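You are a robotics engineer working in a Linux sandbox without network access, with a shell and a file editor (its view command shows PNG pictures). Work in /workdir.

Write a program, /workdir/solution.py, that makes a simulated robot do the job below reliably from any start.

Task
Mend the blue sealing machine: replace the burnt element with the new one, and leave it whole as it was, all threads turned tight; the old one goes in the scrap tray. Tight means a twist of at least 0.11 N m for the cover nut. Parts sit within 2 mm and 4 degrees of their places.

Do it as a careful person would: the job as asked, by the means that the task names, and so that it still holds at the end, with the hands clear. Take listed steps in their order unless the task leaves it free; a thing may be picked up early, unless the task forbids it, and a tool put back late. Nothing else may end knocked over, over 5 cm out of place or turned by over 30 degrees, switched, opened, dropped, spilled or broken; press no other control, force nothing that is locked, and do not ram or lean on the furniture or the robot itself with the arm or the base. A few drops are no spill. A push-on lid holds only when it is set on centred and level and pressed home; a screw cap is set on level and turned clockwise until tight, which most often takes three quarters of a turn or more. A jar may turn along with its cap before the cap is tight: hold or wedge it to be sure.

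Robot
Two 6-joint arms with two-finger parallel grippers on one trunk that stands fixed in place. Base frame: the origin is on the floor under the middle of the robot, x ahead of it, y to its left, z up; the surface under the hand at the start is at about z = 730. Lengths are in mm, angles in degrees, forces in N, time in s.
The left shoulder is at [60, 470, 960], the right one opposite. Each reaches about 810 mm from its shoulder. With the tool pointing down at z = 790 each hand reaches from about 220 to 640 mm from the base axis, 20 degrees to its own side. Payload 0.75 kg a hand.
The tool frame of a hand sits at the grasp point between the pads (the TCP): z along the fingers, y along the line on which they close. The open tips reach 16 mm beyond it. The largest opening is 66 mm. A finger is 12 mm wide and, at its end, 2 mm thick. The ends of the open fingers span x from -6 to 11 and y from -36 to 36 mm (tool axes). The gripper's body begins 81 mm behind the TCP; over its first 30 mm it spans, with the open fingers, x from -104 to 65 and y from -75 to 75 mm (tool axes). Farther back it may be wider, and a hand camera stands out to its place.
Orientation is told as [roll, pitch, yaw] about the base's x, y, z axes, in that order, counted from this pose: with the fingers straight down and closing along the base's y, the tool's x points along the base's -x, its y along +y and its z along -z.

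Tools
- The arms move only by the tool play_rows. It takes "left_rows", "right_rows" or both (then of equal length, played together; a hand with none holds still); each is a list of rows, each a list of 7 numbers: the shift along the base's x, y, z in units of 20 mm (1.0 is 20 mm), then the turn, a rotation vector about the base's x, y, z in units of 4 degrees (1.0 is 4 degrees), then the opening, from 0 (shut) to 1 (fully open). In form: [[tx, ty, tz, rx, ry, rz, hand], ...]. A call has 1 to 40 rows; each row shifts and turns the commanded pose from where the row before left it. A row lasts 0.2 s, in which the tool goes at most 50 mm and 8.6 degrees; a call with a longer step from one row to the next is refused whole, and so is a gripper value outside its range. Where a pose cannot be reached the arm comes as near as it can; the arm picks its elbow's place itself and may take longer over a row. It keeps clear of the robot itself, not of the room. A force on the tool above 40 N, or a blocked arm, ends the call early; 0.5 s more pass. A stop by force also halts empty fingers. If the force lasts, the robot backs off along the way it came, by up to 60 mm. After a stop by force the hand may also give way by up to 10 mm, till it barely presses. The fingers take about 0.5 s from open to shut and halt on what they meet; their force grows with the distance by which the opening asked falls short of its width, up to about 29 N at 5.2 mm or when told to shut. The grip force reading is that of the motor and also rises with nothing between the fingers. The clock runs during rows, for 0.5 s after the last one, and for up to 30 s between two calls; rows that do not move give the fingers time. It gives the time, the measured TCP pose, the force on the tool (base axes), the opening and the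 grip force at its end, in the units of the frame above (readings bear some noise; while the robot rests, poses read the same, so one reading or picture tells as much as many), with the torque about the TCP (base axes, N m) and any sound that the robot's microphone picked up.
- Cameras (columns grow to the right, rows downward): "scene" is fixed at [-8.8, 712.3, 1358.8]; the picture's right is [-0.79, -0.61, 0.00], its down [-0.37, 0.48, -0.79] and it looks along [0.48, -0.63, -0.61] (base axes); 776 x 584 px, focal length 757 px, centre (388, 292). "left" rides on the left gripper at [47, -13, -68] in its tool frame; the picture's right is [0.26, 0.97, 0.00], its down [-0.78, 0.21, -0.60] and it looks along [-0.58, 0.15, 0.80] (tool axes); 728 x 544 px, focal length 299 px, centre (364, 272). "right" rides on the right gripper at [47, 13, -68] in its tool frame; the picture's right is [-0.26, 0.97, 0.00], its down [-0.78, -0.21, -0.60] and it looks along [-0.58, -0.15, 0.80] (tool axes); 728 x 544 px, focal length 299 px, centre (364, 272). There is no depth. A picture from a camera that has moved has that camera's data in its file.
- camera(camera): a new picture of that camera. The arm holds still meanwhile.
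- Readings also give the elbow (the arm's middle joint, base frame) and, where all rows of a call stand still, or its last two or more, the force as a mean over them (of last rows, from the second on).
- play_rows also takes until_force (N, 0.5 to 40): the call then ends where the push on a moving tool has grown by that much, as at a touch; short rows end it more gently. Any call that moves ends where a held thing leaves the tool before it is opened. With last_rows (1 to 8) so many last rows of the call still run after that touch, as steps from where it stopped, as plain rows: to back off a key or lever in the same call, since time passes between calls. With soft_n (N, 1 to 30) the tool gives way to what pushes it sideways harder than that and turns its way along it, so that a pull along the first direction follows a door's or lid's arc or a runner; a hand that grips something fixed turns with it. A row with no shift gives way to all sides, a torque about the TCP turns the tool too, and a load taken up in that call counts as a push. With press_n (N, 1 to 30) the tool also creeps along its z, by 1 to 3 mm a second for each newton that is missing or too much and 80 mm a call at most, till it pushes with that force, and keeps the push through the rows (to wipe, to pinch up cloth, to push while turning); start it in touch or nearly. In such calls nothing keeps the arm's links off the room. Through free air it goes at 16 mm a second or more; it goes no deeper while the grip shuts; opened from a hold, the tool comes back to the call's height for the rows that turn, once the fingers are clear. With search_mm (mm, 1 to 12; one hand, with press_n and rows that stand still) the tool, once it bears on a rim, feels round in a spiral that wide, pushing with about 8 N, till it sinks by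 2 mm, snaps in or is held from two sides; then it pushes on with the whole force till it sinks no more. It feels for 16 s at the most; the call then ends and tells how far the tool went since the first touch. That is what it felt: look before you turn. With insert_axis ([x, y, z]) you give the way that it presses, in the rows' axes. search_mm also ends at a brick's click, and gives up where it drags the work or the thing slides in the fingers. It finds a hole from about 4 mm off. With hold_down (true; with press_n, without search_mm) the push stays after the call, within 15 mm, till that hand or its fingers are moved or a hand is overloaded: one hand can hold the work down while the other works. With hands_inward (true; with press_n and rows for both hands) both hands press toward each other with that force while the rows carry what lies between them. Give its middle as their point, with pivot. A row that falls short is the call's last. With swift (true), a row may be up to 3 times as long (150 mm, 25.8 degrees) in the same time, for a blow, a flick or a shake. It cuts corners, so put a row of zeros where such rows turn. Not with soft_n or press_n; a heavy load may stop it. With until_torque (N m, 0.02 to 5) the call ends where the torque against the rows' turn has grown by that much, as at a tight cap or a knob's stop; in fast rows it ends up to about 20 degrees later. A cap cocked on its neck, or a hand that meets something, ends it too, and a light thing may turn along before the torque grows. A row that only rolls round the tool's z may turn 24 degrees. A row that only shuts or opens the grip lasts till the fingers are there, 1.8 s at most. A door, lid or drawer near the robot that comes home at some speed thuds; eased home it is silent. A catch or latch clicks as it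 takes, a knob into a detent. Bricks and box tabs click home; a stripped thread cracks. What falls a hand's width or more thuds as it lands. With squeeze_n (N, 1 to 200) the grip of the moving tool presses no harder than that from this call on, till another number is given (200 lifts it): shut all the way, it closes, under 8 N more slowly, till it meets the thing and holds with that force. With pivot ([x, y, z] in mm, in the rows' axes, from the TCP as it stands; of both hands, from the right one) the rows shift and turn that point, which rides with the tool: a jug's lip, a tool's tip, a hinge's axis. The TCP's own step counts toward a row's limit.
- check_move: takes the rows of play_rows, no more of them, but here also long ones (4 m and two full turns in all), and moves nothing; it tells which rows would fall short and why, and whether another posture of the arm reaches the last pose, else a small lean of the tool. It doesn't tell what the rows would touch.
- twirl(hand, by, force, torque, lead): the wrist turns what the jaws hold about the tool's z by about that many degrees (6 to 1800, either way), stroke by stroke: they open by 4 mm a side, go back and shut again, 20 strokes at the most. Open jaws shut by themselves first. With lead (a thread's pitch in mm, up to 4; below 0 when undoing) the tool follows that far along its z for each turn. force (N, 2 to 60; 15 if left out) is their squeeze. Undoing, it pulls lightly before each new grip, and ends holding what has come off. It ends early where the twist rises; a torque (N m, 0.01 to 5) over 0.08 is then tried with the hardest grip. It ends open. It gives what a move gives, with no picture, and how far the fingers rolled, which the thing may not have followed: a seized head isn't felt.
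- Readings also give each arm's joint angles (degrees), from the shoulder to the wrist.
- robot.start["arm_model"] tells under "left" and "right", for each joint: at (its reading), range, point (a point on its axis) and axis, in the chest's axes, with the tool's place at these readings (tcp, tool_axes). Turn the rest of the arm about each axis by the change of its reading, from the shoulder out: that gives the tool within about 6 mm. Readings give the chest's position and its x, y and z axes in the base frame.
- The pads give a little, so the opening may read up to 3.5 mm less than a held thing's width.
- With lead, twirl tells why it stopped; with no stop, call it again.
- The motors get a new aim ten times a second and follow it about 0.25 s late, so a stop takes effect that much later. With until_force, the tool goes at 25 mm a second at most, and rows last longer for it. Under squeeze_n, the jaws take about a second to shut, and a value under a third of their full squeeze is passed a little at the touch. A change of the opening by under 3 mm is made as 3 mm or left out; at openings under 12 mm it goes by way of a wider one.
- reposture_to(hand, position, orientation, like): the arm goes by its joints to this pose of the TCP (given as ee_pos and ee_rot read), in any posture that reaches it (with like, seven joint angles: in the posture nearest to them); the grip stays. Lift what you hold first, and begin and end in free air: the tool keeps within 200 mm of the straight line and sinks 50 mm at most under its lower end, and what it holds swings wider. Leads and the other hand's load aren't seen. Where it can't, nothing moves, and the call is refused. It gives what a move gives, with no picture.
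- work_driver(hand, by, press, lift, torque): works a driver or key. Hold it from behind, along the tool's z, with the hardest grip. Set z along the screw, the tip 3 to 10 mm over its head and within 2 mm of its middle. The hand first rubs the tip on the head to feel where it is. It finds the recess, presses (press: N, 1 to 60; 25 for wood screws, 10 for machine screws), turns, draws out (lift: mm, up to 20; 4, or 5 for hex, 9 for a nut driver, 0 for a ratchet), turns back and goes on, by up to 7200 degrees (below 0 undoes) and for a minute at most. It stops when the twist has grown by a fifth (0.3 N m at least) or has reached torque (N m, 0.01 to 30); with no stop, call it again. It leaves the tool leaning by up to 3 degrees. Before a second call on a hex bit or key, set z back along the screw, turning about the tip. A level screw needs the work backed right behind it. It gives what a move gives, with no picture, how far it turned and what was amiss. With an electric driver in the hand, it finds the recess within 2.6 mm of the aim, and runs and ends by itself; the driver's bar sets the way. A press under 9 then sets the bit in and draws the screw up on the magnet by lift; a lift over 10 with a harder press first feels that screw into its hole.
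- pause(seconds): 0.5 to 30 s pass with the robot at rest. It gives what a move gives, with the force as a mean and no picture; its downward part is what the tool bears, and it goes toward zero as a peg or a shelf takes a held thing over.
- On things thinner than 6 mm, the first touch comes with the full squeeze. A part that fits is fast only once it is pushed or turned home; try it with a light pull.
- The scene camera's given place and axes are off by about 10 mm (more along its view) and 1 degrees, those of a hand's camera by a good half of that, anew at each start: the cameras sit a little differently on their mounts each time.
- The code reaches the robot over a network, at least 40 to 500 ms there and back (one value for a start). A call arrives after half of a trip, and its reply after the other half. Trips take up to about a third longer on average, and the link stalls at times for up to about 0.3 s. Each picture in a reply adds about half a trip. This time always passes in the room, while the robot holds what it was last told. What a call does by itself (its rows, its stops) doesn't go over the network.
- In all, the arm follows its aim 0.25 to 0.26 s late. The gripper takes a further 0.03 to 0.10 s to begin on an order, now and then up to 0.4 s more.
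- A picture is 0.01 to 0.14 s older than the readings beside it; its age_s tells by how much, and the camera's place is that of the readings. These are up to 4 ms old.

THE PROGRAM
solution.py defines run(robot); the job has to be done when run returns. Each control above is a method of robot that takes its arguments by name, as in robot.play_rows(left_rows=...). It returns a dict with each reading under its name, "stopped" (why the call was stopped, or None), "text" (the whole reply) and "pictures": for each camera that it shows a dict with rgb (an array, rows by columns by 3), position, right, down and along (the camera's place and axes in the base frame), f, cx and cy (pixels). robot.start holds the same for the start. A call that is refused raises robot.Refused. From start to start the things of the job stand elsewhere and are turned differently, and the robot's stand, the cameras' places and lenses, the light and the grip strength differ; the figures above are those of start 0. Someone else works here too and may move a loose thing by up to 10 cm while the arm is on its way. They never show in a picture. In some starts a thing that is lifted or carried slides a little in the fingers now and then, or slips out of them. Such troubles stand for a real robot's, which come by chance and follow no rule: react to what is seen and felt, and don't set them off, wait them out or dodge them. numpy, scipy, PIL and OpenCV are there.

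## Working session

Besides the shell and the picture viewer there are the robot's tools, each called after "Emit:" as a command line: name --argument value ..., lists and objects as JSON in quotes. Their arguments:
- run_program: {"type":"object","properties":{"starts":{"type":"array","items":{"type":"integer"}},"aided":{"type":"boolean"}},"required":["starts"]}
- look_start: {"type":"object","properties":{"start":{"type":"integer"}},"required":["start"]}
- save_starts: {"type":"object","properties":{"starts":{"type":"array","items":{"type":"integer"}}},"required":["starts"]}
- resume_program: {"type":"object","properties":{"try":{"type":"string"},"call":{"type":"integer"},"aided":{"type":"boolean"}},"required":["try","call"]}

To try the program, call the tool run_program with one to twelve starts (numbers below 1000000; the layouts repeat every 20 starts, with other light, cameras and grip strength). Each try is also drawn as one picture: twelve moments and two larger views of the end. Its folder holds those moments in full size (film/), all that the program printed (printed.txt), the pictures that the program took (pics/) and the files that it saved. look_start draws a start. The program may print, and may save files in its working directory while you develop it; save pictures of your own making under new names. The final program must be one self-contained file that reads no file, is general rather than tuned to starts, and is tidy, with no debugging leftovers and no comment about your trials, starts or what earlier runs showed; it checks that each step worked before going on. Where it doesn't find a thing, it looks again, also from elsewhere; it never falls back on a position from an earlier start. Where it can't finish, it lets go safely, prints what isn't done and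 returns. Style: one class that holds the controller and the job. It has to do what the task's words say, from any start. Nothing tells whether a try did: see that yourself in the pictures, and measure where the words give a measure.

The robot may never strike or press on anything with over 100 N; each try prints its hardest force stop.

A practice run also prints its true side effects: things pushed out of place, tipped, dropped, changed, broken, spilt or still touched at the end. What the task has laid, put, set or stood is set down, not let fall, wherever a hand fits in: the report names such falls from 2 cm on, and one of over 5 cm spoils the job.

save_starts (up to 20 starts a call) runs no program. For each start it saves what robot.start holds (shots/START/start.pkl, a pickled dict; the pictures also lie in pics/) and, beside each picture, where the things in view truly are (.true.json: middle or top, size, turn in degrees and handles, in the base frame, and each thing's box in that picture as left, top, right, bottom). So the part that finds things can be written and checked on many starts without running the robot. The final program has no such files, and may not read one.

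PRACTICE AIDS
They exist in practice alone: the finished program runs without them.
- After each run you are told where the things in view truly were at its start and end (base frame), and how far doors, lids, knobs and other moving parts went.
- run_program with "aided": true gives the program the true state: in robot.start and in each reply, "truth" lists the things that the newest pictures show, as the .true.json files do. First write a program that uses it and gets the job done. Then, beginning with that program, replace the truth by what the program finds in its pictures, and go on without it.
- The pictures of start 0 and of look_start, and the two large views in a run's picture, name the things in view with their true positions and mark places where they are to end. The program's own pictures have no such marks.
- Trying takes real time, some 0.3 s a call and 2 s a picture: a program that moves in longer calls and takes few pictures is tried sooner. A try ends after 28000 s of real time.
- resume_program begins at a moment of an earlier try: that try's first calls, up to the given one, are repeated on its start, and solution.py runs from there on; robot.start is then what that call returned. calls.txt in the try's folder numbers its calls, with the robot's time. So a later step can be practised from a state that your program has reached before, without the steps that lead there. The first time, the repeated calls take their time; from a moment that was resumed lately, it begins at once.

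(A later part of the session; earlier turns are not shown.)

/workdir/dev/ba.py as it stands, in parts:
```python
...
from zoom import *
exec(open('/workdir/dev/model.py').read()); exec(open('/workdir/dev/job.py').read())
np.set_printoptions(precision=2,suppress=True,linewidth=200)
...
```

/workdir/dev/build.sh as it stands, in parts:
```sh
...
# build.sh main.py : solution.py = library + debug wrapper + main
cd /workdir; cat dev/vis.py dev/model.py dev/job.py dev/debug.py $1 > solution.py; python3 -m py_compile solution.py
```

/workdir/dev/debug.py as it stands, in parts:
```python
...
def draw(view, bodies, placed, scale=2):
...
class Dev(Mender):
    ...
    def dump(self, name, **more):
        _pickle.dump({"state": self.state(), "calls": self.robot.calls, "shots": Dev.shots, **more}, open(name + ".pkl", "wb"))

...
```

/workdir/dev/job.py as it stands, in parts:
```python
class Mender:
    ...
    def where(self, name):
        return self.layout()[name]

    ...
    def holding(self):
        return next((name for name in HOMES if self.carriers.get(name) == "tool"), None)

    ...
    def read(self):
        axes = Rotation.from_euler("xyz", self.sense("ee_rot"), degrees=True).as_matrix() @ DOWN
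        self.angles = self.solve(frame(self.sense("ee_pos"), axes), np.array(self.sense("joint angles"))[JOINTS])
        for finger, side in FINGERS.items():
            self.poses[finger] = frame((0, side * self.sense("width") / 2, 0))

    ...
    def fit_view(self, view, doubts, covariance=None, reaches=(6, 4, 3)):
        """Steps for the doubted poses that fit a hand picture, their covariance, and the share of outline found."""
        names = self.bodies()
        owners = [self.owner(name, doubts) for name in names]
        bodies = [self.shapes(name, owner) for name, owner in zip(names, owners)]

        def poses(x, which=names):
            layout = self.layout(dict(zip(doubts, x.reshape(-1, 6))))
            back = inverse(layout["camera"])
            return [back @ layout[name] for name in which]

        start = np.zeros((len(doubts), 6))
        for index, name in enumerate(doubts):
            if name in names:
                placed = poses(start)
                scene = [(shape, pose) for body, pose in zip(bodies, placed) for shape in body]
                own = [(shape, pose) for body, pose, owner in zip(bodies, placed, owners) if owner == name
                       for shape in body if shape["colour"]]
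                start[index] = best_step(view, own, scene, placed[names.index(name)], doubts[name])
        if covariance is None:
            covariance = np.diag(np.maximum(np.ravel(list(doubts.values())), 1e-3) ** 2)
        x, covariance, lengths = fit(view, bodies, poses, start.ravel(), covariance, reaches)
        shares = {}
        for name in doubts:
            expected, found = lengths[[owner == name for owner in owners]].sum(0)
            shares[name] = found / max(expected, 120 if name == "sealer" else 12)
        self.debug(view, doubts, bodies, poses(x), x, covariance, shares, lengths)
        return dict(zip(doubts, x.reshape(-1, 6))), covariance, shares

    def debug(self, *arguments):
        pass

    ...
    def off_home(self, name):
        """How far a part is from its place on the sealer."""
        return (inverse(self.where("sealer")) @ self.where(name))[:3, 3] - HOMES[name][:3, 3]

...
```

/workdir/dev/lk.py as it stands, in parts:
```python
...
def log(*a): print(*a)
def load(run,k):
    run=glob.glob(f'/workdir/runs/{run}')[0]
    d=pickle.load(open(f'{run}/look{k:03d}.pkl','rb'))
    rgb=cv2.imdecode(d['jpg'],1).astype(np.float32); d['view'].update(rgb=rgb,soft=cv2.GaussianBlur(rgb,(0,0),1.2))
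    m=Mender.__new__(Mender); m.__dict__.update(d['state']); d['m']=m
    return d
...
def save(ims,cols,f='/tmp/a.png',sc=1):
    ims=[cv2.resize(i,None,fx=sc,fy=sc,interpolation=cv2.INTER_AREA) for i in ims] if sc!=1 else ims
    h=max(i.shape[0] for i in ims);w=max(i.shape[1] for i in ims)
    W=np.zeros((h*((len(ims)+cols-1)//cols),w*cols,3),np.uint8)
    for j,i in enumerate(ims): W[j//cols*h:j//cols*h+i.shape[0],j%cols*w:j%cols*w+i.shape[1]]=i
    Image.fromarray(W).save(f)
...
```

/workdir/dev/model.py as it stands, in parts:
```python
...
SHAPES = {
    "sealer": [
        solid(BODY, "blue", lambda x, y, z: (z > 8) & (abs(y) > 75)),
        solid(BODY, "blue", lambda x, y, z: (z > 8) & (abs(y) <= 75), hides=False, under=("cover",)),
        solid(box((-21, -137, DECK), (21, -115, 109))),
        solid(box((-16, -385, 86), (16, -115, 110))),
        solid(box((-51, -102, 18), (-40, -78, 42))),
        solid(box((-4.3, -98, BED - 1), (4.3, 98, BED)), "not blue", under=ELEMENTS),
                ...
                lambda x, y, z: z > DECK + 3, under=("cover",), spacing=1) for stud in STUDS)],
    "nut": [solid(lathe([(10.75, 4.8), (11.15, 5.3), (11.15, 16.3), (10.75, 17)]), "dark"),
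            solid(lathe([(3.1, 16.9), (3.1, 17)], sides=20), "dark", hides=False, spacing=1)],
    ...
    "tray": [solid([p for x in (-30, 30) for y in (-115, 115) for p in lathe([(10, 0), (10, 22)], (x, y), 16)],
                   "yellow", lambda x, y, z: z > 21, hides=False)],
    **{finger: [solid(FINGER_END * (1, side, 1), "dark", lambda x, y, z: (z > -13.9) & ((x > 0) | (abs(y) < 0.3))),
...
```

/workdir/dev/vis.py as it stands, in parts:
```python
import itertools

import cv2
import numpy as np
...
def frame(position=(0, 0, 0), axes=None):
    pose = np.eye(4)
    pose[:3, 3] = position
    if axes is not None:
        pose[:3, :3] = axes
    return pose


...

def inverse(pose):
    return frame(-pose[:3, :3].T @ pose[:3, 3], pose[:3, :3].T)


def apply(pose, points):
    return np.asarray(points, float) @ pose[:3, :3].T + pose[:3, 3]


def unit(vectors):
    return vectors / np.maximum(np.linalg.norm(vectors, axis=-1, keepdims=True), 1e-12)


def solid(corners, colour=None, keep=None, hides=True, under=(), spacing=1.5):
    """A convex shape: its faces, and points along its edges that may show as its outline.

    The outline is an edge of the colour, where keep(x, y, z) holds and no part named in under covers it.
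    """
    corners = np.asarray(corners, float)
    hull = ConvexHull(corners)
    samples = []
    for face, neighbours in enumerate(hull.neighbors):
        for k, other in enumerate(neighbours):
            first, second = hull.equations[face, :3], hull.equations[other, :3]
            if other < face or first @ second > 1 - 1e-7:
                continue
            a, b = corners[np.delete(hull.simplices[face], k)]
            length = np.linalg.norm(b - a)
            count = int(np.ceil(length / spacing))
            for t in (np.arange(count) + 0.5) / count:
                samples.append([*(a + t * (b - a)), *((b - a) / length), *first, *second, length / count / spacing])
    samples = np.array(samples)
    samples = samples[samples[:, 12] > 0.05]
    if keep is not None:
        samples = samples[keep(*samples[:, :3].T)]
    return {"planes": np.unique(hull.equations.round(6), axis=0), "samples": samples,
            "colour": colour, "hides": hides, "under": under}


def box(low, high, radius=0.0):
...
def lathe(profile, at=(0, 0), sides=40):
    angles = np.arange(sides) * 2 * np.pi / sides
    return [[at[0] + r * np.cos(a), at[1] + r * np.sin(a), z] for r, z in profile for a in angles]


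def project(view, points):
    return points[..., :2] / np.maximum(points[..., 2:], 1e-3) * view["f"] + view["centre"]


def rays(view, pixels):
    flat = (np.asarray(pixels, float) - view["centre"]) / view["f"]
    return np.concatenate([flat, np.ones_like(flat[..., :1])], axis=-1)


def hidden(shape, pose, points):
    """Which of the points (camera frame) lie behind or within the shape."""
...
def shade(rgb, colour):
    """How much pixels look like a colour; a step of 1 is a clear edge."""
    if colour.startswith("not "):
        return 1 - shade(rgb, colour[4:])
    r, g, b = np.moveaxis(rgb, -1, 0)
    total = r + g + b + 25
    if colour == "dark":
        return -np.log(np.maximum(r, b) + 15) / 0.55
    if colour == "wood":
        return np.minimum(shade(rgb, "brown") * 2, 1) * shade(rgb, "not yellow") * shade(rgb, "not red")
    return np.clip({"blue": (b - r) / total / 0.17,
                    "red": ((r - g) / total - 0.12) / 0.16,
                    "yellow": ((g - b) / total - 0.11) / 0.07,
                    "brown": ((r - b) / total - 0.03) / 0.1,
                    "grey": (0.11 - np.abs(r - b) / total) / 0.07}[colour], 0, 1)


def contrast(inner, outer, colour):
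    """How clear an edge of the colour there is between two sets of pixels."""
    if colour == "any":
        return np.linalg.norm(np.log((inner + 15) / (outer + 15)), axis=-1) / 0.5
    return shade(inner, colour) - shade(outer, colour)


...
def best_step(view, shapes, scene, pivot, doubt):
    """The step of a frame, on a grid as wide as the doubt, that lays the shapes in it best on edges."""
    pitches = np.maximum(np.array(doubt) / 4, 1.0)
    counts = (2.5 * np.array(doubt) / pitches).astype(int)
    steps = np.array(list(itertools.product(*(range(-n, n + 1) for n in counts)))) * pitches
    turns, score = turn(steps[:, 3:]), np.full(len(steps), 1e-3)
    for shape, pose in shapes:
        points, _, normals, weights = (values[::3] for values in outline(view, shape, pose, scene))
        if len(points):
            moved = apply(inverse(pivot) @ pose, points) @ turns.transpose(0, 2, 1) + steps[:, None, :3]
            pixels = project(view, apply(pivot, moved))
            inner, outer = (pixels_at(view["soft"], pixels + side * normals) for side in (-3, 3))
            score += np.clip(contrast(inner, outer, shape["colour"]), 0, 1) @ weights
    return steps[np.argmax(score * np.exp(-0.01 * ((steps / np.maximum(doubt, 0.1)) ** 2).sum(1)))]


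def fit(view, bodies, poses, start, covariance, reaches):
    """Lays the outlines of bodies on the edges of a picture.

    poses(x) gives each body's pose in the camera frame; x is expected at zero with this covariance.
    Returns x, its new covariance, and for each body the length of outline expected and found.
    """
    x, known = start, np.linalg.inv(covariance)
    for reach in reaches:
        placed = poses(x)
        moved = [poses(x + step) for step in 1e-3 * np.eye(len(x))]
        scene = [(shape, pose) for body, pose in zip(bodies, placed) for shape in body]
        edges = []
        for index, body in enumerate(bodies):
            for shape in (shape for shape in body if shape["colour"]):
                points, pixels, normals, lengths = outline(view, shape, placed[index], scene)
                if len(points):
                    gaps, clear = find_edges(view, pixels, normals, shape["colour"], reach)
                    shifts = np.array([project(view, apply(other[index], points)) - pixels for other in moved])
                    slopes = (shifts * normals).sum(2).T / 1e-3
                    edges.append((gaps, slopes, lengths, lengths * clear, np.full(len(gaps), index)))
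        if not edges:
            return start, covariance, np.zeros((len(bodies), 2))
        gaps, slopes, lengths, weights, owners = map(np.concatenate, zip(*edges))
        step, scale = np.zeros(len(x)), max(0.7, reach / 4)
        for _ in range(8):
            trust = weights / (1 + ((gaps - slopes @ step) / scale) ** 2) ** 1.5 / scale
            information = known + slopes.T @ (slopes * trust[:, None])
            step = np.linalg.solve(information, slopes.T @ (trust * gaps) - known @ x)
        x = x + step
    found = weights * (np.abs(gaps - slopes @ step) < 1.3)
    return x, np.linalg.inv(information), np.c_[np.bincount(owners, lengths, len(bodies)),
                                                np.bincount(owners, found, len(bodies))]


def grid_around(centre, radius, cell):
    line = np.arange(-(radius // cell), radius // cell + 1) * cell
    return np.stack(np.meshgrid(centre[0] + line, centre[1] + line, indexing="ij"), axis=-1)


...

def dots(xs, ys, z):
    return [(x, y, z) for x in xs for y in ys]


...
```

View /tmp/a.png

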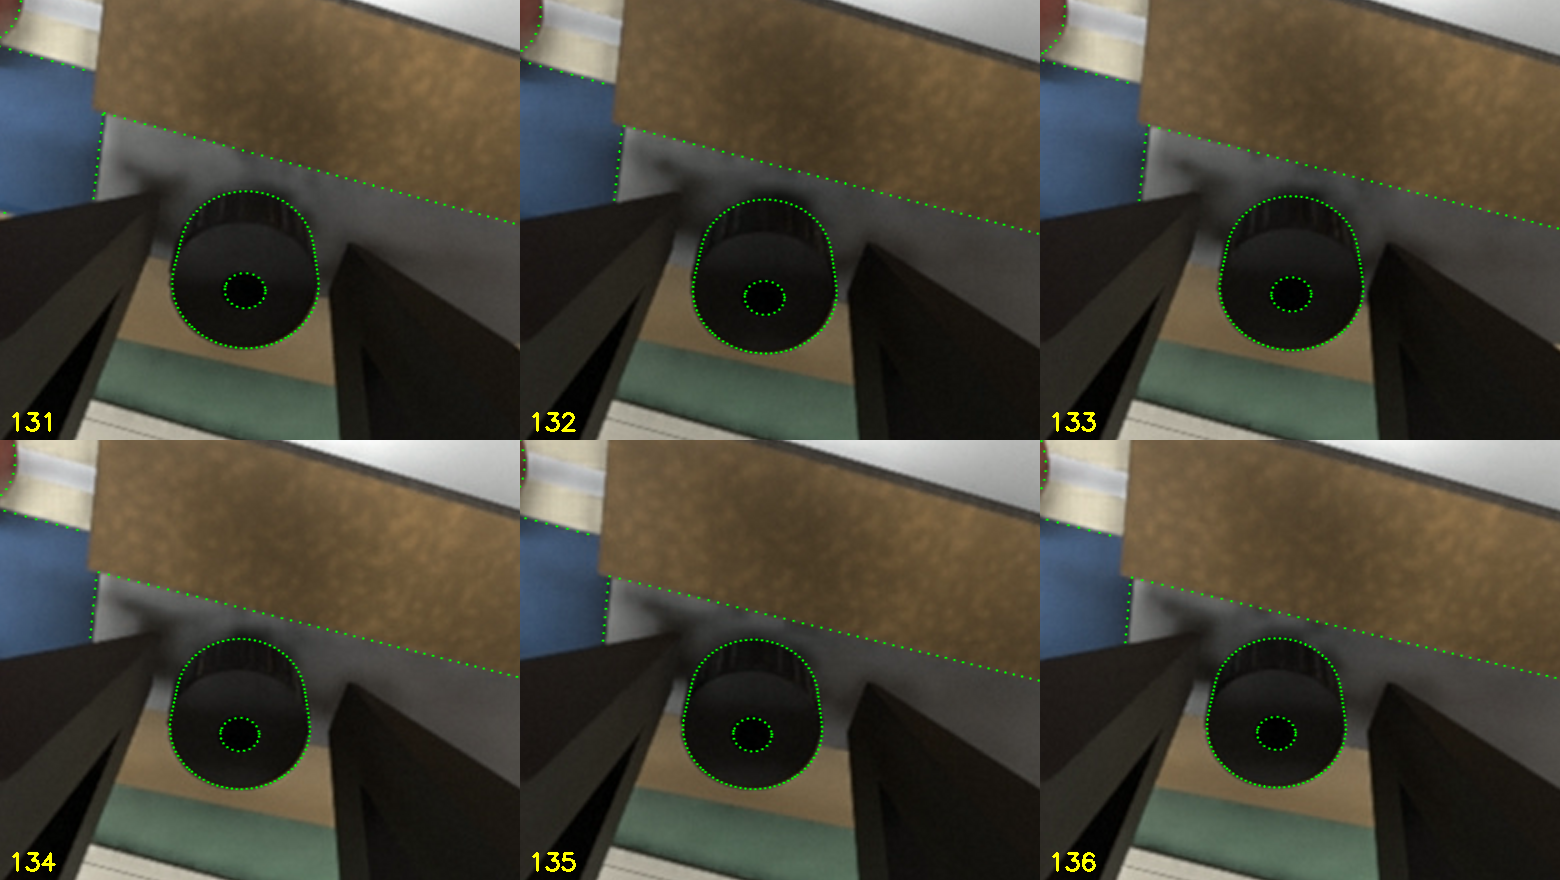

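```bash
cd /workdir; cat > /tmp/t2.py <<'EOF'
exec(open('/workdir/dev/lk.py').read().split("if __name__")[0])
side=[(10.75, 4.8), (11.15, 5.3), (11.15, 16.3), (10.75, 17)]
bore=solid(lathe([(3.1, 16.9), (3.1, 17)], sides=20), "dark", hides=False, spacing=1)
V={'old':SHAPES['nut'],'any':[solid(lathe(side),'any'),bore]}
bs=best_step
def best_step(*a):
    r=bs(*a); print('   best',r); return r
ims=[]
for key,sh in V.items():
    SHAPES['nut']=sh
    for k in (135,136):
        d=load('030_start1',k); m=d['m']
        def dbg(view, doubts, bodies, placed, *a): ims.append(draw(view,bodies,placed,1))
        m.debug=dbg
        st,c,s=m.fit_view(d['view'],d['doubts']); print(key,k,st,s)
save(ims,2)
EOF
python3 /tmp/t2.py
```

```text
   best [0. 0. 0. 0. 0. 0.]
   best [ 0.  0. -1.  0.  0.  0.]
old 135 {'board': array([ 0.  ,  0.  , -0.43,  0.4 , -0.23,  0.  ]), 'sealer': array([ 0.17,  0.48, -0.  ,  0.  , -0.  ,  0.02]), 'nut 2': array([-0.  , -0.  , -0.92,  0.  , -0.  , -0.  ])} {'board': np.float64(0.0), 'sealer': np.float64(0.6611557534886847), 'nut 2': np.float64(0.8559041079271182)}
   best [-1.  0.  0.  0.  0.  0.]
   best [ 0.  0. -1.  0.  0.  0.]
old 136 {'board': array([ 0.  , -0.  , -0.5 ,  0.54, -0.21, -0.  ]), 'sealer': array([ 0.01, -0.53, -0.  ,  0.  , -0.  , -0.01]), 'nut 2': array([-0.  , -0.  , -0.84,  0.  , -0.  , -0.  ])} {'board': np.float64(0.0), 'sealer': np.float64(0.6671050903965073), 'nut 2': np.float64(0.9420239219025297)}
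   best [0. 0. 0. 0. 0. 0.]
   best [ 0.  0. -1.  0.  0.  0.]
any 135 {'board': array([ 0.  ,  0.  , -0.34,  0.33, -0.11, -0.  ]), 'sealer': array([ 0.01,  0.51, -0.  ,  0.  , -0.  , -0.04]), 'nut 2': array([ 0.  , -0.  , -0.98,  0.  ,  0.  , -0.  ])} {'board': np.float64(0.0), 'sealer': np.float64(0.6796455084391819), 'nut 2': np.float64(0.8371462153197565)}
   best [-1.  0.  0.  0.  0.  0.]
   best [ 0.  0. -2.  0.  0.  0.]
any 136 {'board': array([-0.  , -0.  ,  0.02, -0.1 ,  0.04, -0.  ]), 'sealer': array([-0.44, -0.43,  0.  , -0.  ,  0.  , -0.31]), 'nut 2': array([ 0.  , -0.  , -1.41,  0.  ,  0.  ,  0.  ])} {'board': np.float64(0.0), 'sealer': np.float64(0.8061944326161888), 'nut 2': np.float64(0.27540827646336763)}
```

View /tmp/a.png

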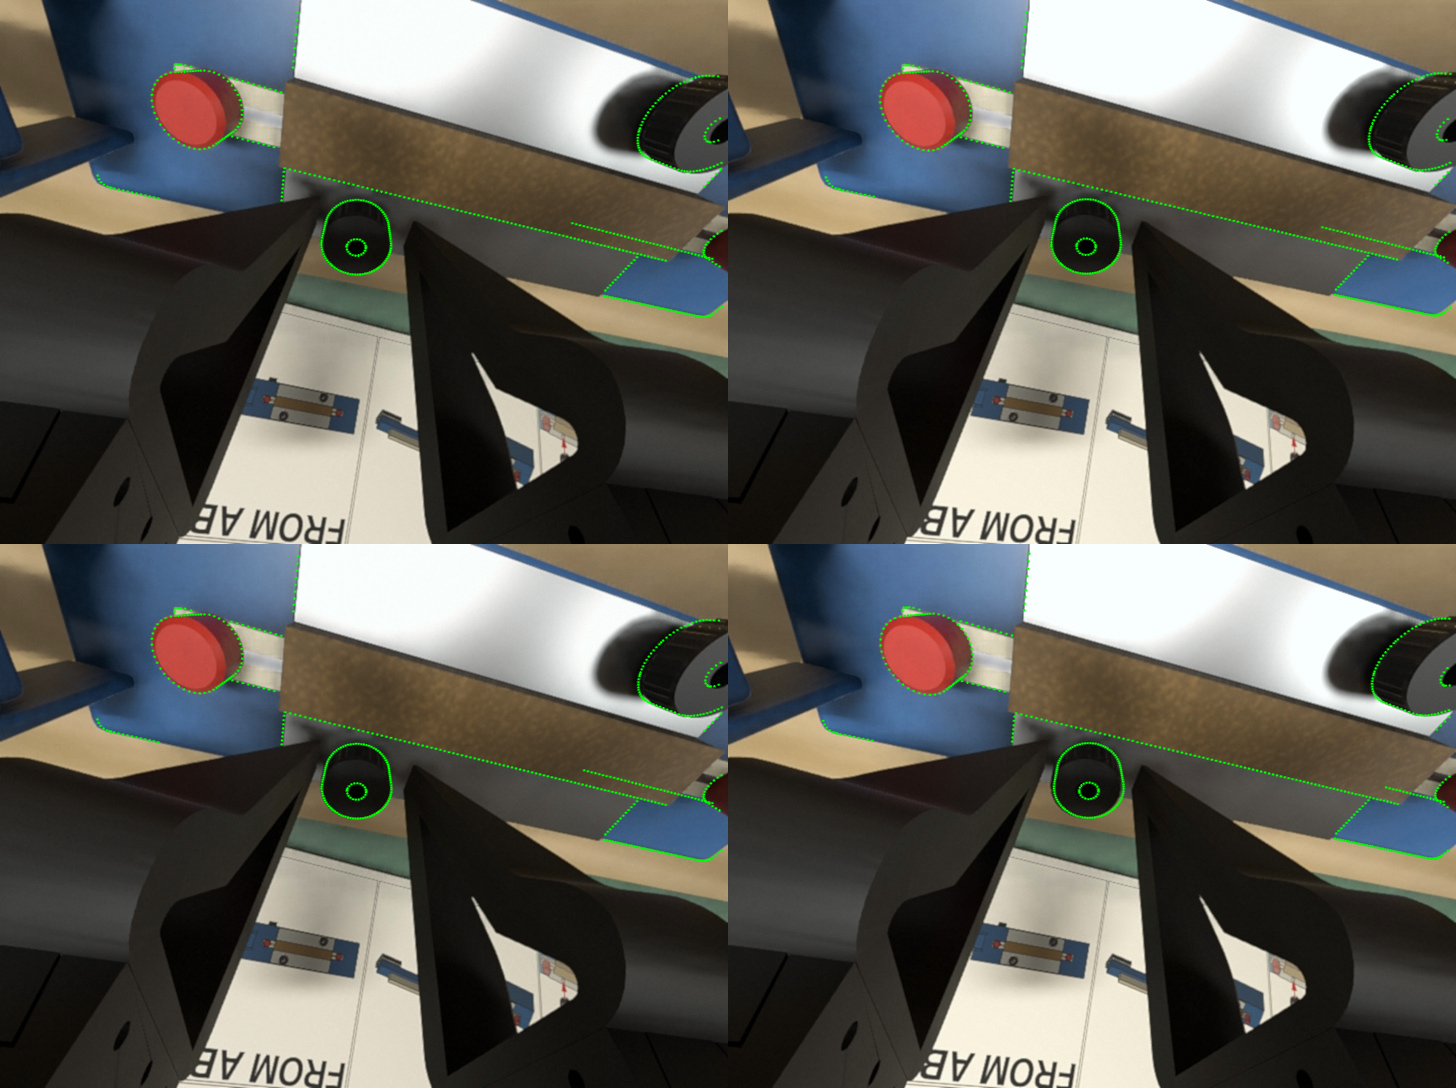

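```bash
cd /workdir; cat > /tmp/t.py <<'EOF'
exec(open('/workdir/dev/lk.py').read().split("if __name__")[0])
import glob,os
data=[];absent=[]
for run in sorted(glob.glob('/workdir/runs/03[01]*')):
    for f in sorted(glob.glob(run+'/look*.pkl')):
        d=pickle.load(open(f,'rb'))
        if 'doubts' not in d: continue
        n=[n for n in d['doubts'] if 'nut' in n]
        if n and d['state']['carriers'][n[0]]=='sealer':
            d=load(os.path.basename(run),d['shots']); del d['jpg']; d['view']['rgb']=d['view']['rgb'].astype(np.float16); d['view']['soft']=None; d['run']=os.path.basename(run); d['nut']=n[0]; data.append(d)
side=[(10.75, 4.8), (11.15, 5.3), (11.15, 16.3), (10.75, 17)]
bore=solid(lathe([(3.1, 16.9), (3.1, 17)], sides=20), "dark", hides=False, spacing=1)
def contrast(inner, outer, colour):
    if colour == "any":
        return np.maximum(np.linalg.norm(np.log((inner + 15) / (outer + 15)), axis=-1) / K, shade(inner,'dark')-shade(outer,'dark'))
    return shade(inner, colour) - shade(outer, colour)
SHAPES['nut']=[solid(lathe(side),'any'),bore]
for K,lat in ((1e9,0.5),(0.5,0.5),(0.7,0.5),(1.0,0.5),(0.7,0)):
    E={}
    for d in data:
        v=dict(d['view']); v['rgb']=v['rgb'].astype(np.float32); v['soft']=cv2.GaussianBlur(v['rgb'],(0,0),1.2); m=d['m']; n=d['nut']
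        db=dict(d['doubts']); db[n]=(0,lat,*db[n][2:])
        st,c,s=m.fit_view(v,db)
        rise=m.off_home(n)[2]+st[n][2]
        p=(m.poses['board']@m.where(n))[:2,3]
        t=min((t for t in d['truth'] if t['name']=='cover nut' and 'yaw' in t),key=lambda t:np.linalg.norm(np.array(t['centre'][:2])-p))
        ph=(t['yaw']+90)/360; 
        if len(m.todo)>10: # unscrewing: phase known
            tr=ph+np.round(rise-0.7-ph); E.setdefault(d['run'],[]).append((rise-tr,s[n],st[n][1]))
        else: E.setdefault(d['run'],[]).append((np.nan,s[n],st[n][1]))
    print(K,lat,' | '.join(f"{np.nanmean(np.array(e)[:,0]):.2f}±{np.nanstd(np.array(e)[:,0]):.2f} s{np.min(np.array(e)[:,1]):.2f} {np.abs(np.array(e)[:,2]).max():.1f}" for e in E.values()))
EOF
python3 /tmp/t.py
```

```text
1000000000.0 0.5 0.69±0.14 s0.51 1.0 | 0.68±0.23 s0.54 0.7 | 0.80±0.17 s0.55 0.6 | 0.85±0.22 s0.55 0.7 | 0.84±0.22 s0.57 0.7 | 0.74±0.27 s0.50 0.6 | 0.63±0.17 s0.34 0.5 | 0.90±0.17 s0.54 0.6
0.5 0.5 0.74±0.10 s0.72 1.1 | 0.72±0.21 s0.76 0.6 | 0.78±0.18 s0.73 0.5 | 0.88±0.20 s0.71 0.7 | 0.83±0.22 s0.79 0.7 | 0.74±0.27 s0.70 0.6 | 0.73±0.09 s0.64 0.4 | 0.86±0.19 s0.73 0.6
0.7 0.5 0.73±0.10 s0.70 1.1 | 0.71±0.21 s0.73 0.6 | 0.78±0.18 s0.71 0.5 | 0.87±0.20 s0.69 0.7 | 0.83±0.22 s0.77 0.7 | 0.74±0.27 s0.66 0.6 | 0.72±0.11 s0.57 0.4 | 0.86±0.19 s0.70 0.6
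1.0 0.5 0.73±0.10 s0.66 1.1 | 0.71±0.21 s0.68 0.7 | 0.78±0.17 s0.68 0.5 | 0.88±0.20 s0.66 0.7 | 0.84±0.22 s0.72 0.7 | 0.75±0.27 s0.63 0.6 | 0.70±0.12 s0.49 0.4 | 0.87±0.19 s0.66 0.6
0.7 0 0.72±0.10 s0.27 0.0 | 0.73±0.25 s0.74 0.0 | 0.78±0.17 s0.72 0.0 | 0.86±0.19 s0.69 0.0 | 0.82±0.26 s0.77 0.0 | 0.74±0.31 s0.66 0.0 | 0.78±0.10 s0.58 0.0 | 0.86±0.19 s0.70 0.0
```

```bash
cd /workdir; python3 - <<'EOF'
s=open('dev/vis.py').read()
def rep(a,b):
    global s
    assert s.count(a)==1,(s.count(a),a)
    s=s.replace(a,b)
rep("import itertools\n\n","")
rep('''def inverse(pose):''','''def backed(tool, distance):
    return tool @ frame((0, 0, -distance))


def tilt_of(pose):
    return np.degrees(np.arccos(min(abs(pose[2, 2]), 1.0)))


def inverse(pose):''')
rep('''"samples": samples,
            "colour"''','''"samples": samples, "corners": corners,
            "colour"''')
rep('''"grey": (0.11 - np.abs(r - b) / total) / 0.07}''','''"grey": (0.11 - np.maximum(np.abs(r - b), 2 * g - r - b) / total) / 0.07}''')
rep("axis=-1) / 0.5\n","axis=-1) / 0.55\n")
rep('''    steps = np.array(list(itertools.product(*(range(-n, n + 1) for n in counts)))) * pitches
''','''    cells = np.prod(2 * counts + 1)
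    chosen = np.random.default_rng(0).choice(cells, min(cells, 6000), replace=False)
    steps = (np.stack(np.unravel_index(chosen, 2 * counts + 1), axis=1) - counts) * pitches
''')
rep('''    poses(x) gives each body's pose in the camera frame; x is expected at zero with this covariance.
    Returns x, its new covariance, and for each body the length of outline expected and found.
''','''    poses(x) gives each body's pose in the camera frame; x holds six-vectors, expected at zero with this covariance.
    Returns x, its new covariance, and for each shift in x the length of outline that tells of it: expected and found.
''')
rep("edges.append((gaps, slopes, lengths, lengths * clear, np.full(len(gaps), index)))","edges.append((gaps, slopes, lengths, lengths * clear))")
rep("return start, covariance, np.zeros((len(bodies), 2))","return start, covariance, *np.zeros((2, len(x) // 6, 3))")
rep("gaps, slopes, lengths, weights, owners = map","gaps, slopes, lengths, weights = map")
rep('''    return x, np.linalg.inv(information), np.c_[np.bincount(owners, lengths, len(bodies)),
                                                np.bincount(owners, found, len(bodies))]
''','''    tells = unit(slopes.reshape(len(gaps), -1, 6)[..., :3].round(4)) ** 2
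    return x, np.linalg.inv(information), np.tensordot(lengths, tells, 1), np.tensordot(found, tells, 1)
''')
a=s.index("def grid_around"); b=s.index("def dots")
s=s[:a]+'''def guessed(guess):
    """Pose of a guess: a position, two tilts and a yaw."""
    return frame(guess[:3], Rotation.from_euler("xyz", guess[3:], degrees=True).as_matrix())


def scatter(middle, extents, count):
    """Guesses strewn evenly round a middle."""
    return middle + np.random.default_rng(0).uniform(-1, 1, (count, 6)) * extents


def mark_scorer(view, camera, marks, screens=()):
    """A function that tells, for guesses of a thing's pose, how well the picture shows its marks.

    A mark is a colour and points in the thing's frame. Points behind a screen or off the picture count a little.
    """
    coarse = np.stack(np.meshgrid(*(np.arange(2, size, 4) for size in view["size"])), axis=-1)
    blind = np.zeros(coarse.shape[:2], np.uint8)
    for shape, pose in screens:
        blind |= hidden(shape, pose, 1000 * rays(view, coarse.reshape(-1, 2))).reshape(blind.shape)
    blind = cv2.resize(blind, view["size"].tolist(), interpolation=cv2.INTER_NEAREST)
    planes = [np.pad(np.where(blind, 0.4, shade(view["soft"], colour)), 1, constant_values=0.4) for colour, _ in marks]
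    back = inverse(camera)

    def score(guesses):
        if len(guesses) > 10000:
            return np.concatenate([score(part) for part in np.array_split(guesses, 20)])
        axes = back[:3, :3] @ Rotation.from_euler("xyz", guesses[:, 3:], degrees=True).as_matrix()
        scores = np.ones(len(guesses))
        for plane, (_, points) in zip(planes, marks):
            pixels = project(view, np.array(points) @ axes.transpose(0, 2, 1) + apply(back, guesses[:, None, :3]))
            pixels = np.rint(pixels.clip(-1, view["size"])).astype(int) + 1
            scores *= 0.05 + 0.95 * plane[pixels[..., 1], pixels[..., 0]].mean(1)
        return scores ** (1 / len(marks))

    return score


def leaders(guesses, scores, count):
    """The best guesses and their scores, best first, one at most from each square of 25 mm."""
    order = np.argsort(-scores)
    first = np.sort(np.unique(guesses[order, :2] // 25, axis=0, return_index=True)[1])[:count]
    return guesses[order[first]], scores[order[first]]


def climb(score, guesses, strides, count):
    """Improves the best guesses by random steps that get shorter; gives so many leaders."""
    chance = np.random.default_rng(0)
    guesses, scores = leaders(guesses, score(guesses), 60)
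    for share in 0.85 ** np.arange(16):
        trials = guesses[:, None] + share * np.array(strides) * chance.normal(size=(len(guesses), 40, 6))
        trials[:, 0] = guesses
        scores = score(trials.reshape(-1, 6)).reshape(len(guesses), -1)
        guesses, scores = trials[np.arange(len(trials)), scores.argmax(1)], scores.max(1)
    return leaders(guesses, scores, count)


'''+s[b:]
open('dev/vis.py','w').write(s)

s=open('dev/model.py').read()
rep('''        solid(box((-16, -385, 86), (16, -115, 110))),
''','''        solid(box((-16, -365, 86), (16, -115, 116))),
        solid(box((-8, -325, 110), (8, -180, 134))),
''')
rep('''(10.75, 17)]), "dark"),''','''(10.75, 17)]), "any"),''')
rep('''"yellow", lambda x, y, z: z > 21, hides=False)],''','''"yellow", lambda x, y, z: z > 21, hides=False),
             solid(box((-35, -120, 0), (35, 120, 4)))],''')
open('dev/model.py','w').write(s)

s=open('dev/job.py').read()
rep('''        x, covariance, lengths = fit(view, bodies, poses, start.ravel(), covariance, reaches)
        shares = {}
        for name in doubts:
            expected, found = lengths[[owner == name for owner in owners]].sum(0)
            shares[name] = found / max(expected, 120 if name == "sealer" else 12)
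        self.debug(view, doubts, bodies, poses(x), x, covariance, shares, lengths)
''','''        x, covariance, expected, found = fit(view, bodies, poses, start.ravel(), covariance, reaches)
        shares = dict(zip(doubts,zip(expected,found)))
''')
open('dev/job.py','w').write(s)
EOF
cat > /tmp/t.py <<'EOF'
exec(open('/workdir/dev/lk.py').read().split("if __name__")[0])
import glob,os,collections
R=[]
for run in sorted(glob.glob('/workdir/runs/03[01]*')):
    for f in sorted(glob.glob(run+'/look*.pkl')):
        d=pickle.load(open(f,'rb'))
        if 'doubts' not in d or 'joints' in d['doubts']: continue
        d=load(os.path.basename(run),d['shots']); m=d['m']
        if getattr(m,'mishaps',0) and run[-2:] in ('t8','30','27'): continue
        db=dict(d['doubts'])
        n=list(db)[-1]
        if 'nut' in n and m.carriers[n]=='sealer': db[n]=(0,.5,*db[n][2:])
        st,c,s=m.fit_view(d['view'],db)
        x=np.array(list(st.values()))
        R.append(dict(run=os.path.basename(run),k=d['shots'],name=n,carrier=m.carriers[n],todo=m.todo[0],s=s,dx=x-d['x'].reshape(-1,6),held=m.holding()))
pickle.dump(R,open('/tmp/R.pkl','wb'))
EOF
time python3 /tmp/t.py; cat > /tmp/t3.py <<'EOF'
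import pickle,collections,numpy as np
np.set_printoptions(precision=2,suppress=True,linewidth=200)
R=pickle.load(open('/tmp/R.pkl','rb'))
G=collections.defaultdict(list)
for r in R:
    for n in {r['name'],'sealer'}:
        e,f=r['s'][n]
        if n=='sealer' and r['name']!='sealer':
            if r['carrier']=='board' or (r['carrier']=='tool' and r['todo'][0]!='fit'): continue
            key=('sealer with',r['name'].split()[0],r['carrier'])
        else: key=(n.split()[0],r['carrier'])
        G[key].append((f.sum()/max(e.sum(),1e-9),f[0]/max(e[0],1e-9),f[1]/max(e[1],1e-9),e.sum(),e[0],e[1],r['run'],r['k']))
for k,v in sorted(G.items()):
    a=np.array([x[:6] for x in v]); print(k,len(v),'min',a.min(0),'p10',np.percentile(a,10,axis=0)[:3],'med',np.median(a,0), 'worst y',sorted(v,key=lambda x:x[2])[0][6:])
for r in R:
    if np.abs(r['dx']).max()>0.8: print(r['run'],r['k'],r['name'],r['carrier'],np.abs(r['dx']).max(1))
EOF
python3 /tmp/t3.py
```

```text
('cap', 'board') 63 min [ 0.    0.    0.   21.66  9.57 11.74] p10 [0.83 0.92 0.78] med [ 0.96  0.99  0.95 40.84 14.2  22.68] worst y ('030_start1', 94)
('cap', 'sealer') 12 min [ 0.74  0.76  0.71 31.53 14.94 13.89] p10 [0.79 0.78 0.75] med [ 0.85  0.84  0.85 35.81 17.11 16.26] worst y ('031_start30', 89)
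('cap', 'tool') 24 min [ 0.47  0.53  0.36 23.59 11.83  6.8 ] p10 [0.6  0.72 0.38] med [ 0.8   0.87  0.66 28.59 13.   11.47] worst y ('031_start35', 89)
('cover', 'board') 32 min [  0.     0.     0.   230.86 165.53  20.41] p10 [0.72 0.75 0.66] med [  0.92   0.93   0.77 290.77 225.3   32.24] worst y ('031_start30', 98)
('cover', 'sealer') 4 min [  1.     1.     1.   122.89  67.25  38.25] p10 [1. 1. 1.] med [  1.     1.     1.   124.49  69.54  39.  ] worst y ('030_start1', 111)
('cover', 'tool') 13 min [  0.08   0.09   0.   200.69 156.63  15.6 ] p10 [0.44 0.45 0.19] med [  0.83   0.85   0.59 223.3  175.58  16.46] worst y ('031_start27', 52)
('new', 'board') 32 min [  0.58   0.54   0.56 197.78 156.28  29.58] p10 [0.64 0.6  0.68] med [  0.93   0.94   0.92 243.9  195.34  31.74] worst y ('031_start24', 88)
('new', 'sealer') 6 min [  0.58   0.51   0.94 267.09 213.3   30.11] p10 [0.59 0.51 0.95] med [  0.61   0.53   0.98 296.48 236.69  30.7 ] worst y ('030_start1', 86)
('new', 'tool') 6 min [  0.68   0.77   0.28 117.91  83.84  27.17] p10 [0.68 0.77 0.31] med [  0.86   0.91   0.7  143.65 112.3   27.38] worst y ('030_start8', 82)
('nut', 'board') 46 min [ 0.77  0.81  0.71 45.38 20.93 23.28] p10 [0.88 0.87 0.82] med [ 0.92  0.97  0.89 72.85 28.4  36.98] worst y ('031_start22', 120)
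('nut', 'sealer') 187 min [ 0.63  0.47  0.73 55.98 22.28 28.38] p10 [0.74 0.61 0.85] med [ 0.9   0.87  0.93 75.47 26.99 38.36] worst y ('031_start33', 28)
('nut', 'tool') 23 min [ 0.48  0.5   0.44 54.65 24.16 19.27] p10 [0.52 0.55 0.45] med [ 0.64  0.68  0.56 59.15 26.33 23.39] worst y ('031_start22', 31)
('old', 'board') 6 min [  0.86   0.9    0.66 214.24 170.64  31.03] p10 [0.89 0.91 0.8 ] med [  0.94   0.93   0.96 230.21 183.46  32.93] worst y ('031_start30', 77)
('old', 'tool') 7 min [ 0.37  0.37  0.   91.18 86.09  0.  ] p10 [0.37 0.37 0.36] med [  0.56   0.55   0.88 106.62 102.59   0.18] worst y ('030_start1', 78)
('sealer', 'board') 224 min [0.71 0.54 0.4  5.79 3.13 1.01] p10 [0.8  0.74 0.68] med [  0.92   0.93   0.9  215.52 121.64  63.41] worst y ('031_start35', 49)
('sealer with', 'cap', 'sealer') 12 min [  0.7    0.65   0.62 428.5  297.52  44.07] p10 [0.71 0.69 0.77] med [  0.78   0.75   0.86 533.99 418.56  63.92] worst y ('031_start22', 90)
('sealer with', 'cap', 'tool') 12 min [  0.74   0.74   0.52 198.33 170.22   8.29] p10 [0.81 0.8  0.67] med [  0.91   0.91   0.86 242.87 190.25  32.5 ] worst y ('030_start8', 94)
('sealer with', 'cover', 'sealer') 4 min [  0.77   0.68   0.96 438.86 282.04  90.67] p10 [0.77 0.68 0.96] med [  0.78   0.69   0.97 443.07 283.38  91.14] worst y ('030_start1', 111)
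('sealer with', 'cover', 'tool') 5 min [ 0.99  0.99  1.   23.58 10.17  1.53] p10 [0.99 0.99 1.  ] med [ 1.    1.    1.   24.97 11.47  3.54] worst y ('031_start24', 108)
('sealer with', 'new', 'sealer') 6 min [  0.76   0.72   0.84 459.44 319.57  67.84] p10 [0.76 0.72 0.85] med [  0.78   0.74   0.89 583.72 443.23  71.37] worst y ('030_start1', 86)
('sealer with', 'new', 'tool') 6 min [  0.95   0.95   0.83 127.5  104.9    2.05] p10 [0.96 0.95 0.85] med [  0.97   0.97   0.88 133.98 111.92   3.33] worst y ('030_start1', 85)
('sealer with', 'nut', 'sealer') 187 min [  0.71   0.44   0.7  156.19  56.99  56.82] p10 [0.75 0.56 0.84] med [  0.81   0.68   0.89 243.14  93.74  79.  ] worst y ('031_start24', 130)
('sealer with', 'nut', 'tool') 8 min [  0.67   0.46   0.75 100.29  36.48  34.39] p10 [0.68 0.48 0.78] med [  0.71   0.59   0.86 309.58 194.51  55.66] worst y ('031_start24', 127)
('tray', 'board') 26 min [  0.89   0.91   0.84 131.71  64.93  47.  ] p10 [0.93 0.95 0.88] med [  0.96   0.97   0.93 221.21 153.57  48.27] worst y ('031_start24', 76)
030_start1 78 old element tool [0.   0.01 2.13]
030_start1 125 nut 1 sealer [0.06 0.03 1.36]
030_start1 131 nut 2 sealer [0.5  0.47 0.99]
030_start1 132 nut 2 sealer [0.56 0.55 1.02]
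030_start1 133 nut 2 sealer [0.65 0.66 1.05]
030_start1 134 nut 2 sealer [0.58 0.54 1.03]
030_start1 135 nut 2 sealer [0.62 0.48 1.06]
030_start1 136 nut 2 sealer [0.67 0.44 1.06]
030_start1 137 nut 2 sealer [0.59 0.5  1.  ]
030_start1 138 nut 2 sealer [0.02 0.01 0.87]
031_start24 126 nut 2 board [0.58 7.31 0.3 ]
031_start27 29 nut 1 tool [0.2  1.04 0.01]
031_start35 117 nut 1 sealer [0.05 0.03 1.01]
real	1m22.300s
user	1m25.380s
sys	0m1.171s
```

```bash
cd /workdir; cat >> /tmp/t3.py <<'EOF'
print()
for r in R:
    if r['carrier']=='tool' and r['name'] in ('cover','new element') or (r['name']=='cover' and r['s']['cover'][1][1]/r['s']['cover'][0][1]<0.7): e,f=r['s'][r['name']]; print(r['run'],r['k'],r['name'],r['carrier'],e,f/e, r['dx'][-1])
EOF
python3 /tmp/t3.py | sed -n '/^$/,$p'; python3 dev/lk.py 3 0.72 031_start30:53 031_start24:108 030_start1:109,110 030_start8:82 031_start22:102
```

```text
030_start1 55 cover tool [175.35  15.7   25.71] [0.87 0.68 0.94] [-0.   -0.    0.    0.    0.02 -0.  ]
030_start1 85 new element tool [107.61  27.34   3.94] [0.96 0.96 0.96] [-0.    0.   -0.01 -0.02  0.   -0.  ]
030_start1 108 cover board [235.63  24.49  37.03] [0.87 0.68 0.91] [-0.    0.03 -0.   -0.    0.   -0.01]
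030_start1 109 cover tool [180.11  16.46  24.97] [0.85 0.45 0.94] [-0.01  0.02  0.01  0.02 -0.03  0.01]
030_start1 110 cover tool [185.55  16.4   24.9 ] [0.79 0.34 0.92] [ 0.   -0.   -0.    0.01 -0.01  0.01]
030_start8 53 cover tool [191.    29.31  22.82] [0.79 0.76 0.71] [-0.03 -0.03 -0.11  0.17 -0.03 -0.04]
030_start8 54 cover board [249.86  36.35  21.19] [0.75 0.62 0.56] [ 0.01  0.   -0.   -0.    0.    0.01]
030_start8 82 new element tool [118.03  27.78   4.31] [0.78 0.28 0.79] [ 0.    0.    0.01 -0.   -0.   -0.  ]
030_start8 98 cover board [175.74  36.74  22.14] [0.79 0.68 0.57] [-0.    0.   -0.   -0.    0.   -0.01]
030_start8 99 cover board [245.76  34.69  23.92] [0.72 0.68 0.55] [ 0.02  0.01 -0.   -0.    0.    0.02]
030_start8 100 cover board [234.75  32.96  28.99] [0.67 0.66 0.54] [ 0.01  0.01 -0.   -0.    0.    0.01]
031_start22 54 cover tool [169.    15.99  28.64] [0.89 0.57 0.89] [ 0.    0.01  0.   -0.   -0.    0.  ]
031_start22 83 new element tool [116.99  27.17   4.24] [0.94 0.77 0.9 ] [-0.   -0.   -0.   -0.02  0.01 -0.  ]
031_start22 101 cover board [224.65  24.59  43.03] [0.89 0.69 0.91] [ 0.    0.    0.   -0.   -0.    0.01]
031_start22 102 cover tool [175.58  17.11  29.87] [0.76 0.66 0.92] [-0.   -0.02 -0.    0.01 -0.01  0.  ]
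031_start24 60 cover tool [160.8   26.16  36.35] [0.88 0.76 0.91] [-0.    0.   -0.    0.   -0.01 -0.  ]
031_start24 89 new element tool [83.84 28.15  5.91] [0.88 0.64 0.82] [ 0.   -0.01 -0.02 -0.04  0.   -0.01]
031_start24 108 cover tool [161.6   32.85  36.44] [0.9  0.64 0.86] [ 0.    0.01 -0.    0.01  0.02  0.  ]
031_start27 52 cover tool [213.05  18.6   26.79] [0.09 0.   0.02] [ 0.29 -0.11  0.24 -0.07  0.02  0.37]
031_start27 53 cover tool [162.54  38.17  35.44] [0.38 0.15 0.54] [-0. -0.  0. -0. -0.  0.]
031_start30 53 cover tool [156.63  15.81  28.25] [0.76 0.66 0.83] [-0.03  0.05 -0.09  0.15 -0.02 -0.05]
031_start30 82 new element tool [96.2  27.42  4.46] [0.77 0.35 0.76] [-0.    0.   -0.01  0.    0.    0.  ]
031_start30 98 cover board [246.89  20.41  23.97] [0. 0. 0.] [0. 0. 0. 0. 0. 0.]
031_start35 54 cover tool [179.81  15.89  25.29] [0.88 0.59 0.96] [ 0.    0.01  0.   -0.   -0.01  0.01]
031_start35 83 new element tool [121.44  27.29   4.59] [0.95 0.83 0.94] [ 0.    0.   -0.01 -0.   -0.   -0.  ]
031_start35 101 cover board [225.95  25.62  38.7 ] [0.91 0.66 0.89] [-0.    0.   -0.    0.    0.   -0.01]
031_start35 102 cover tool [185.39  15.6   24.35] [0.88 0.51 0.95] [-0.    0.04  0.   -0.02  0.01 -0.01]
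```

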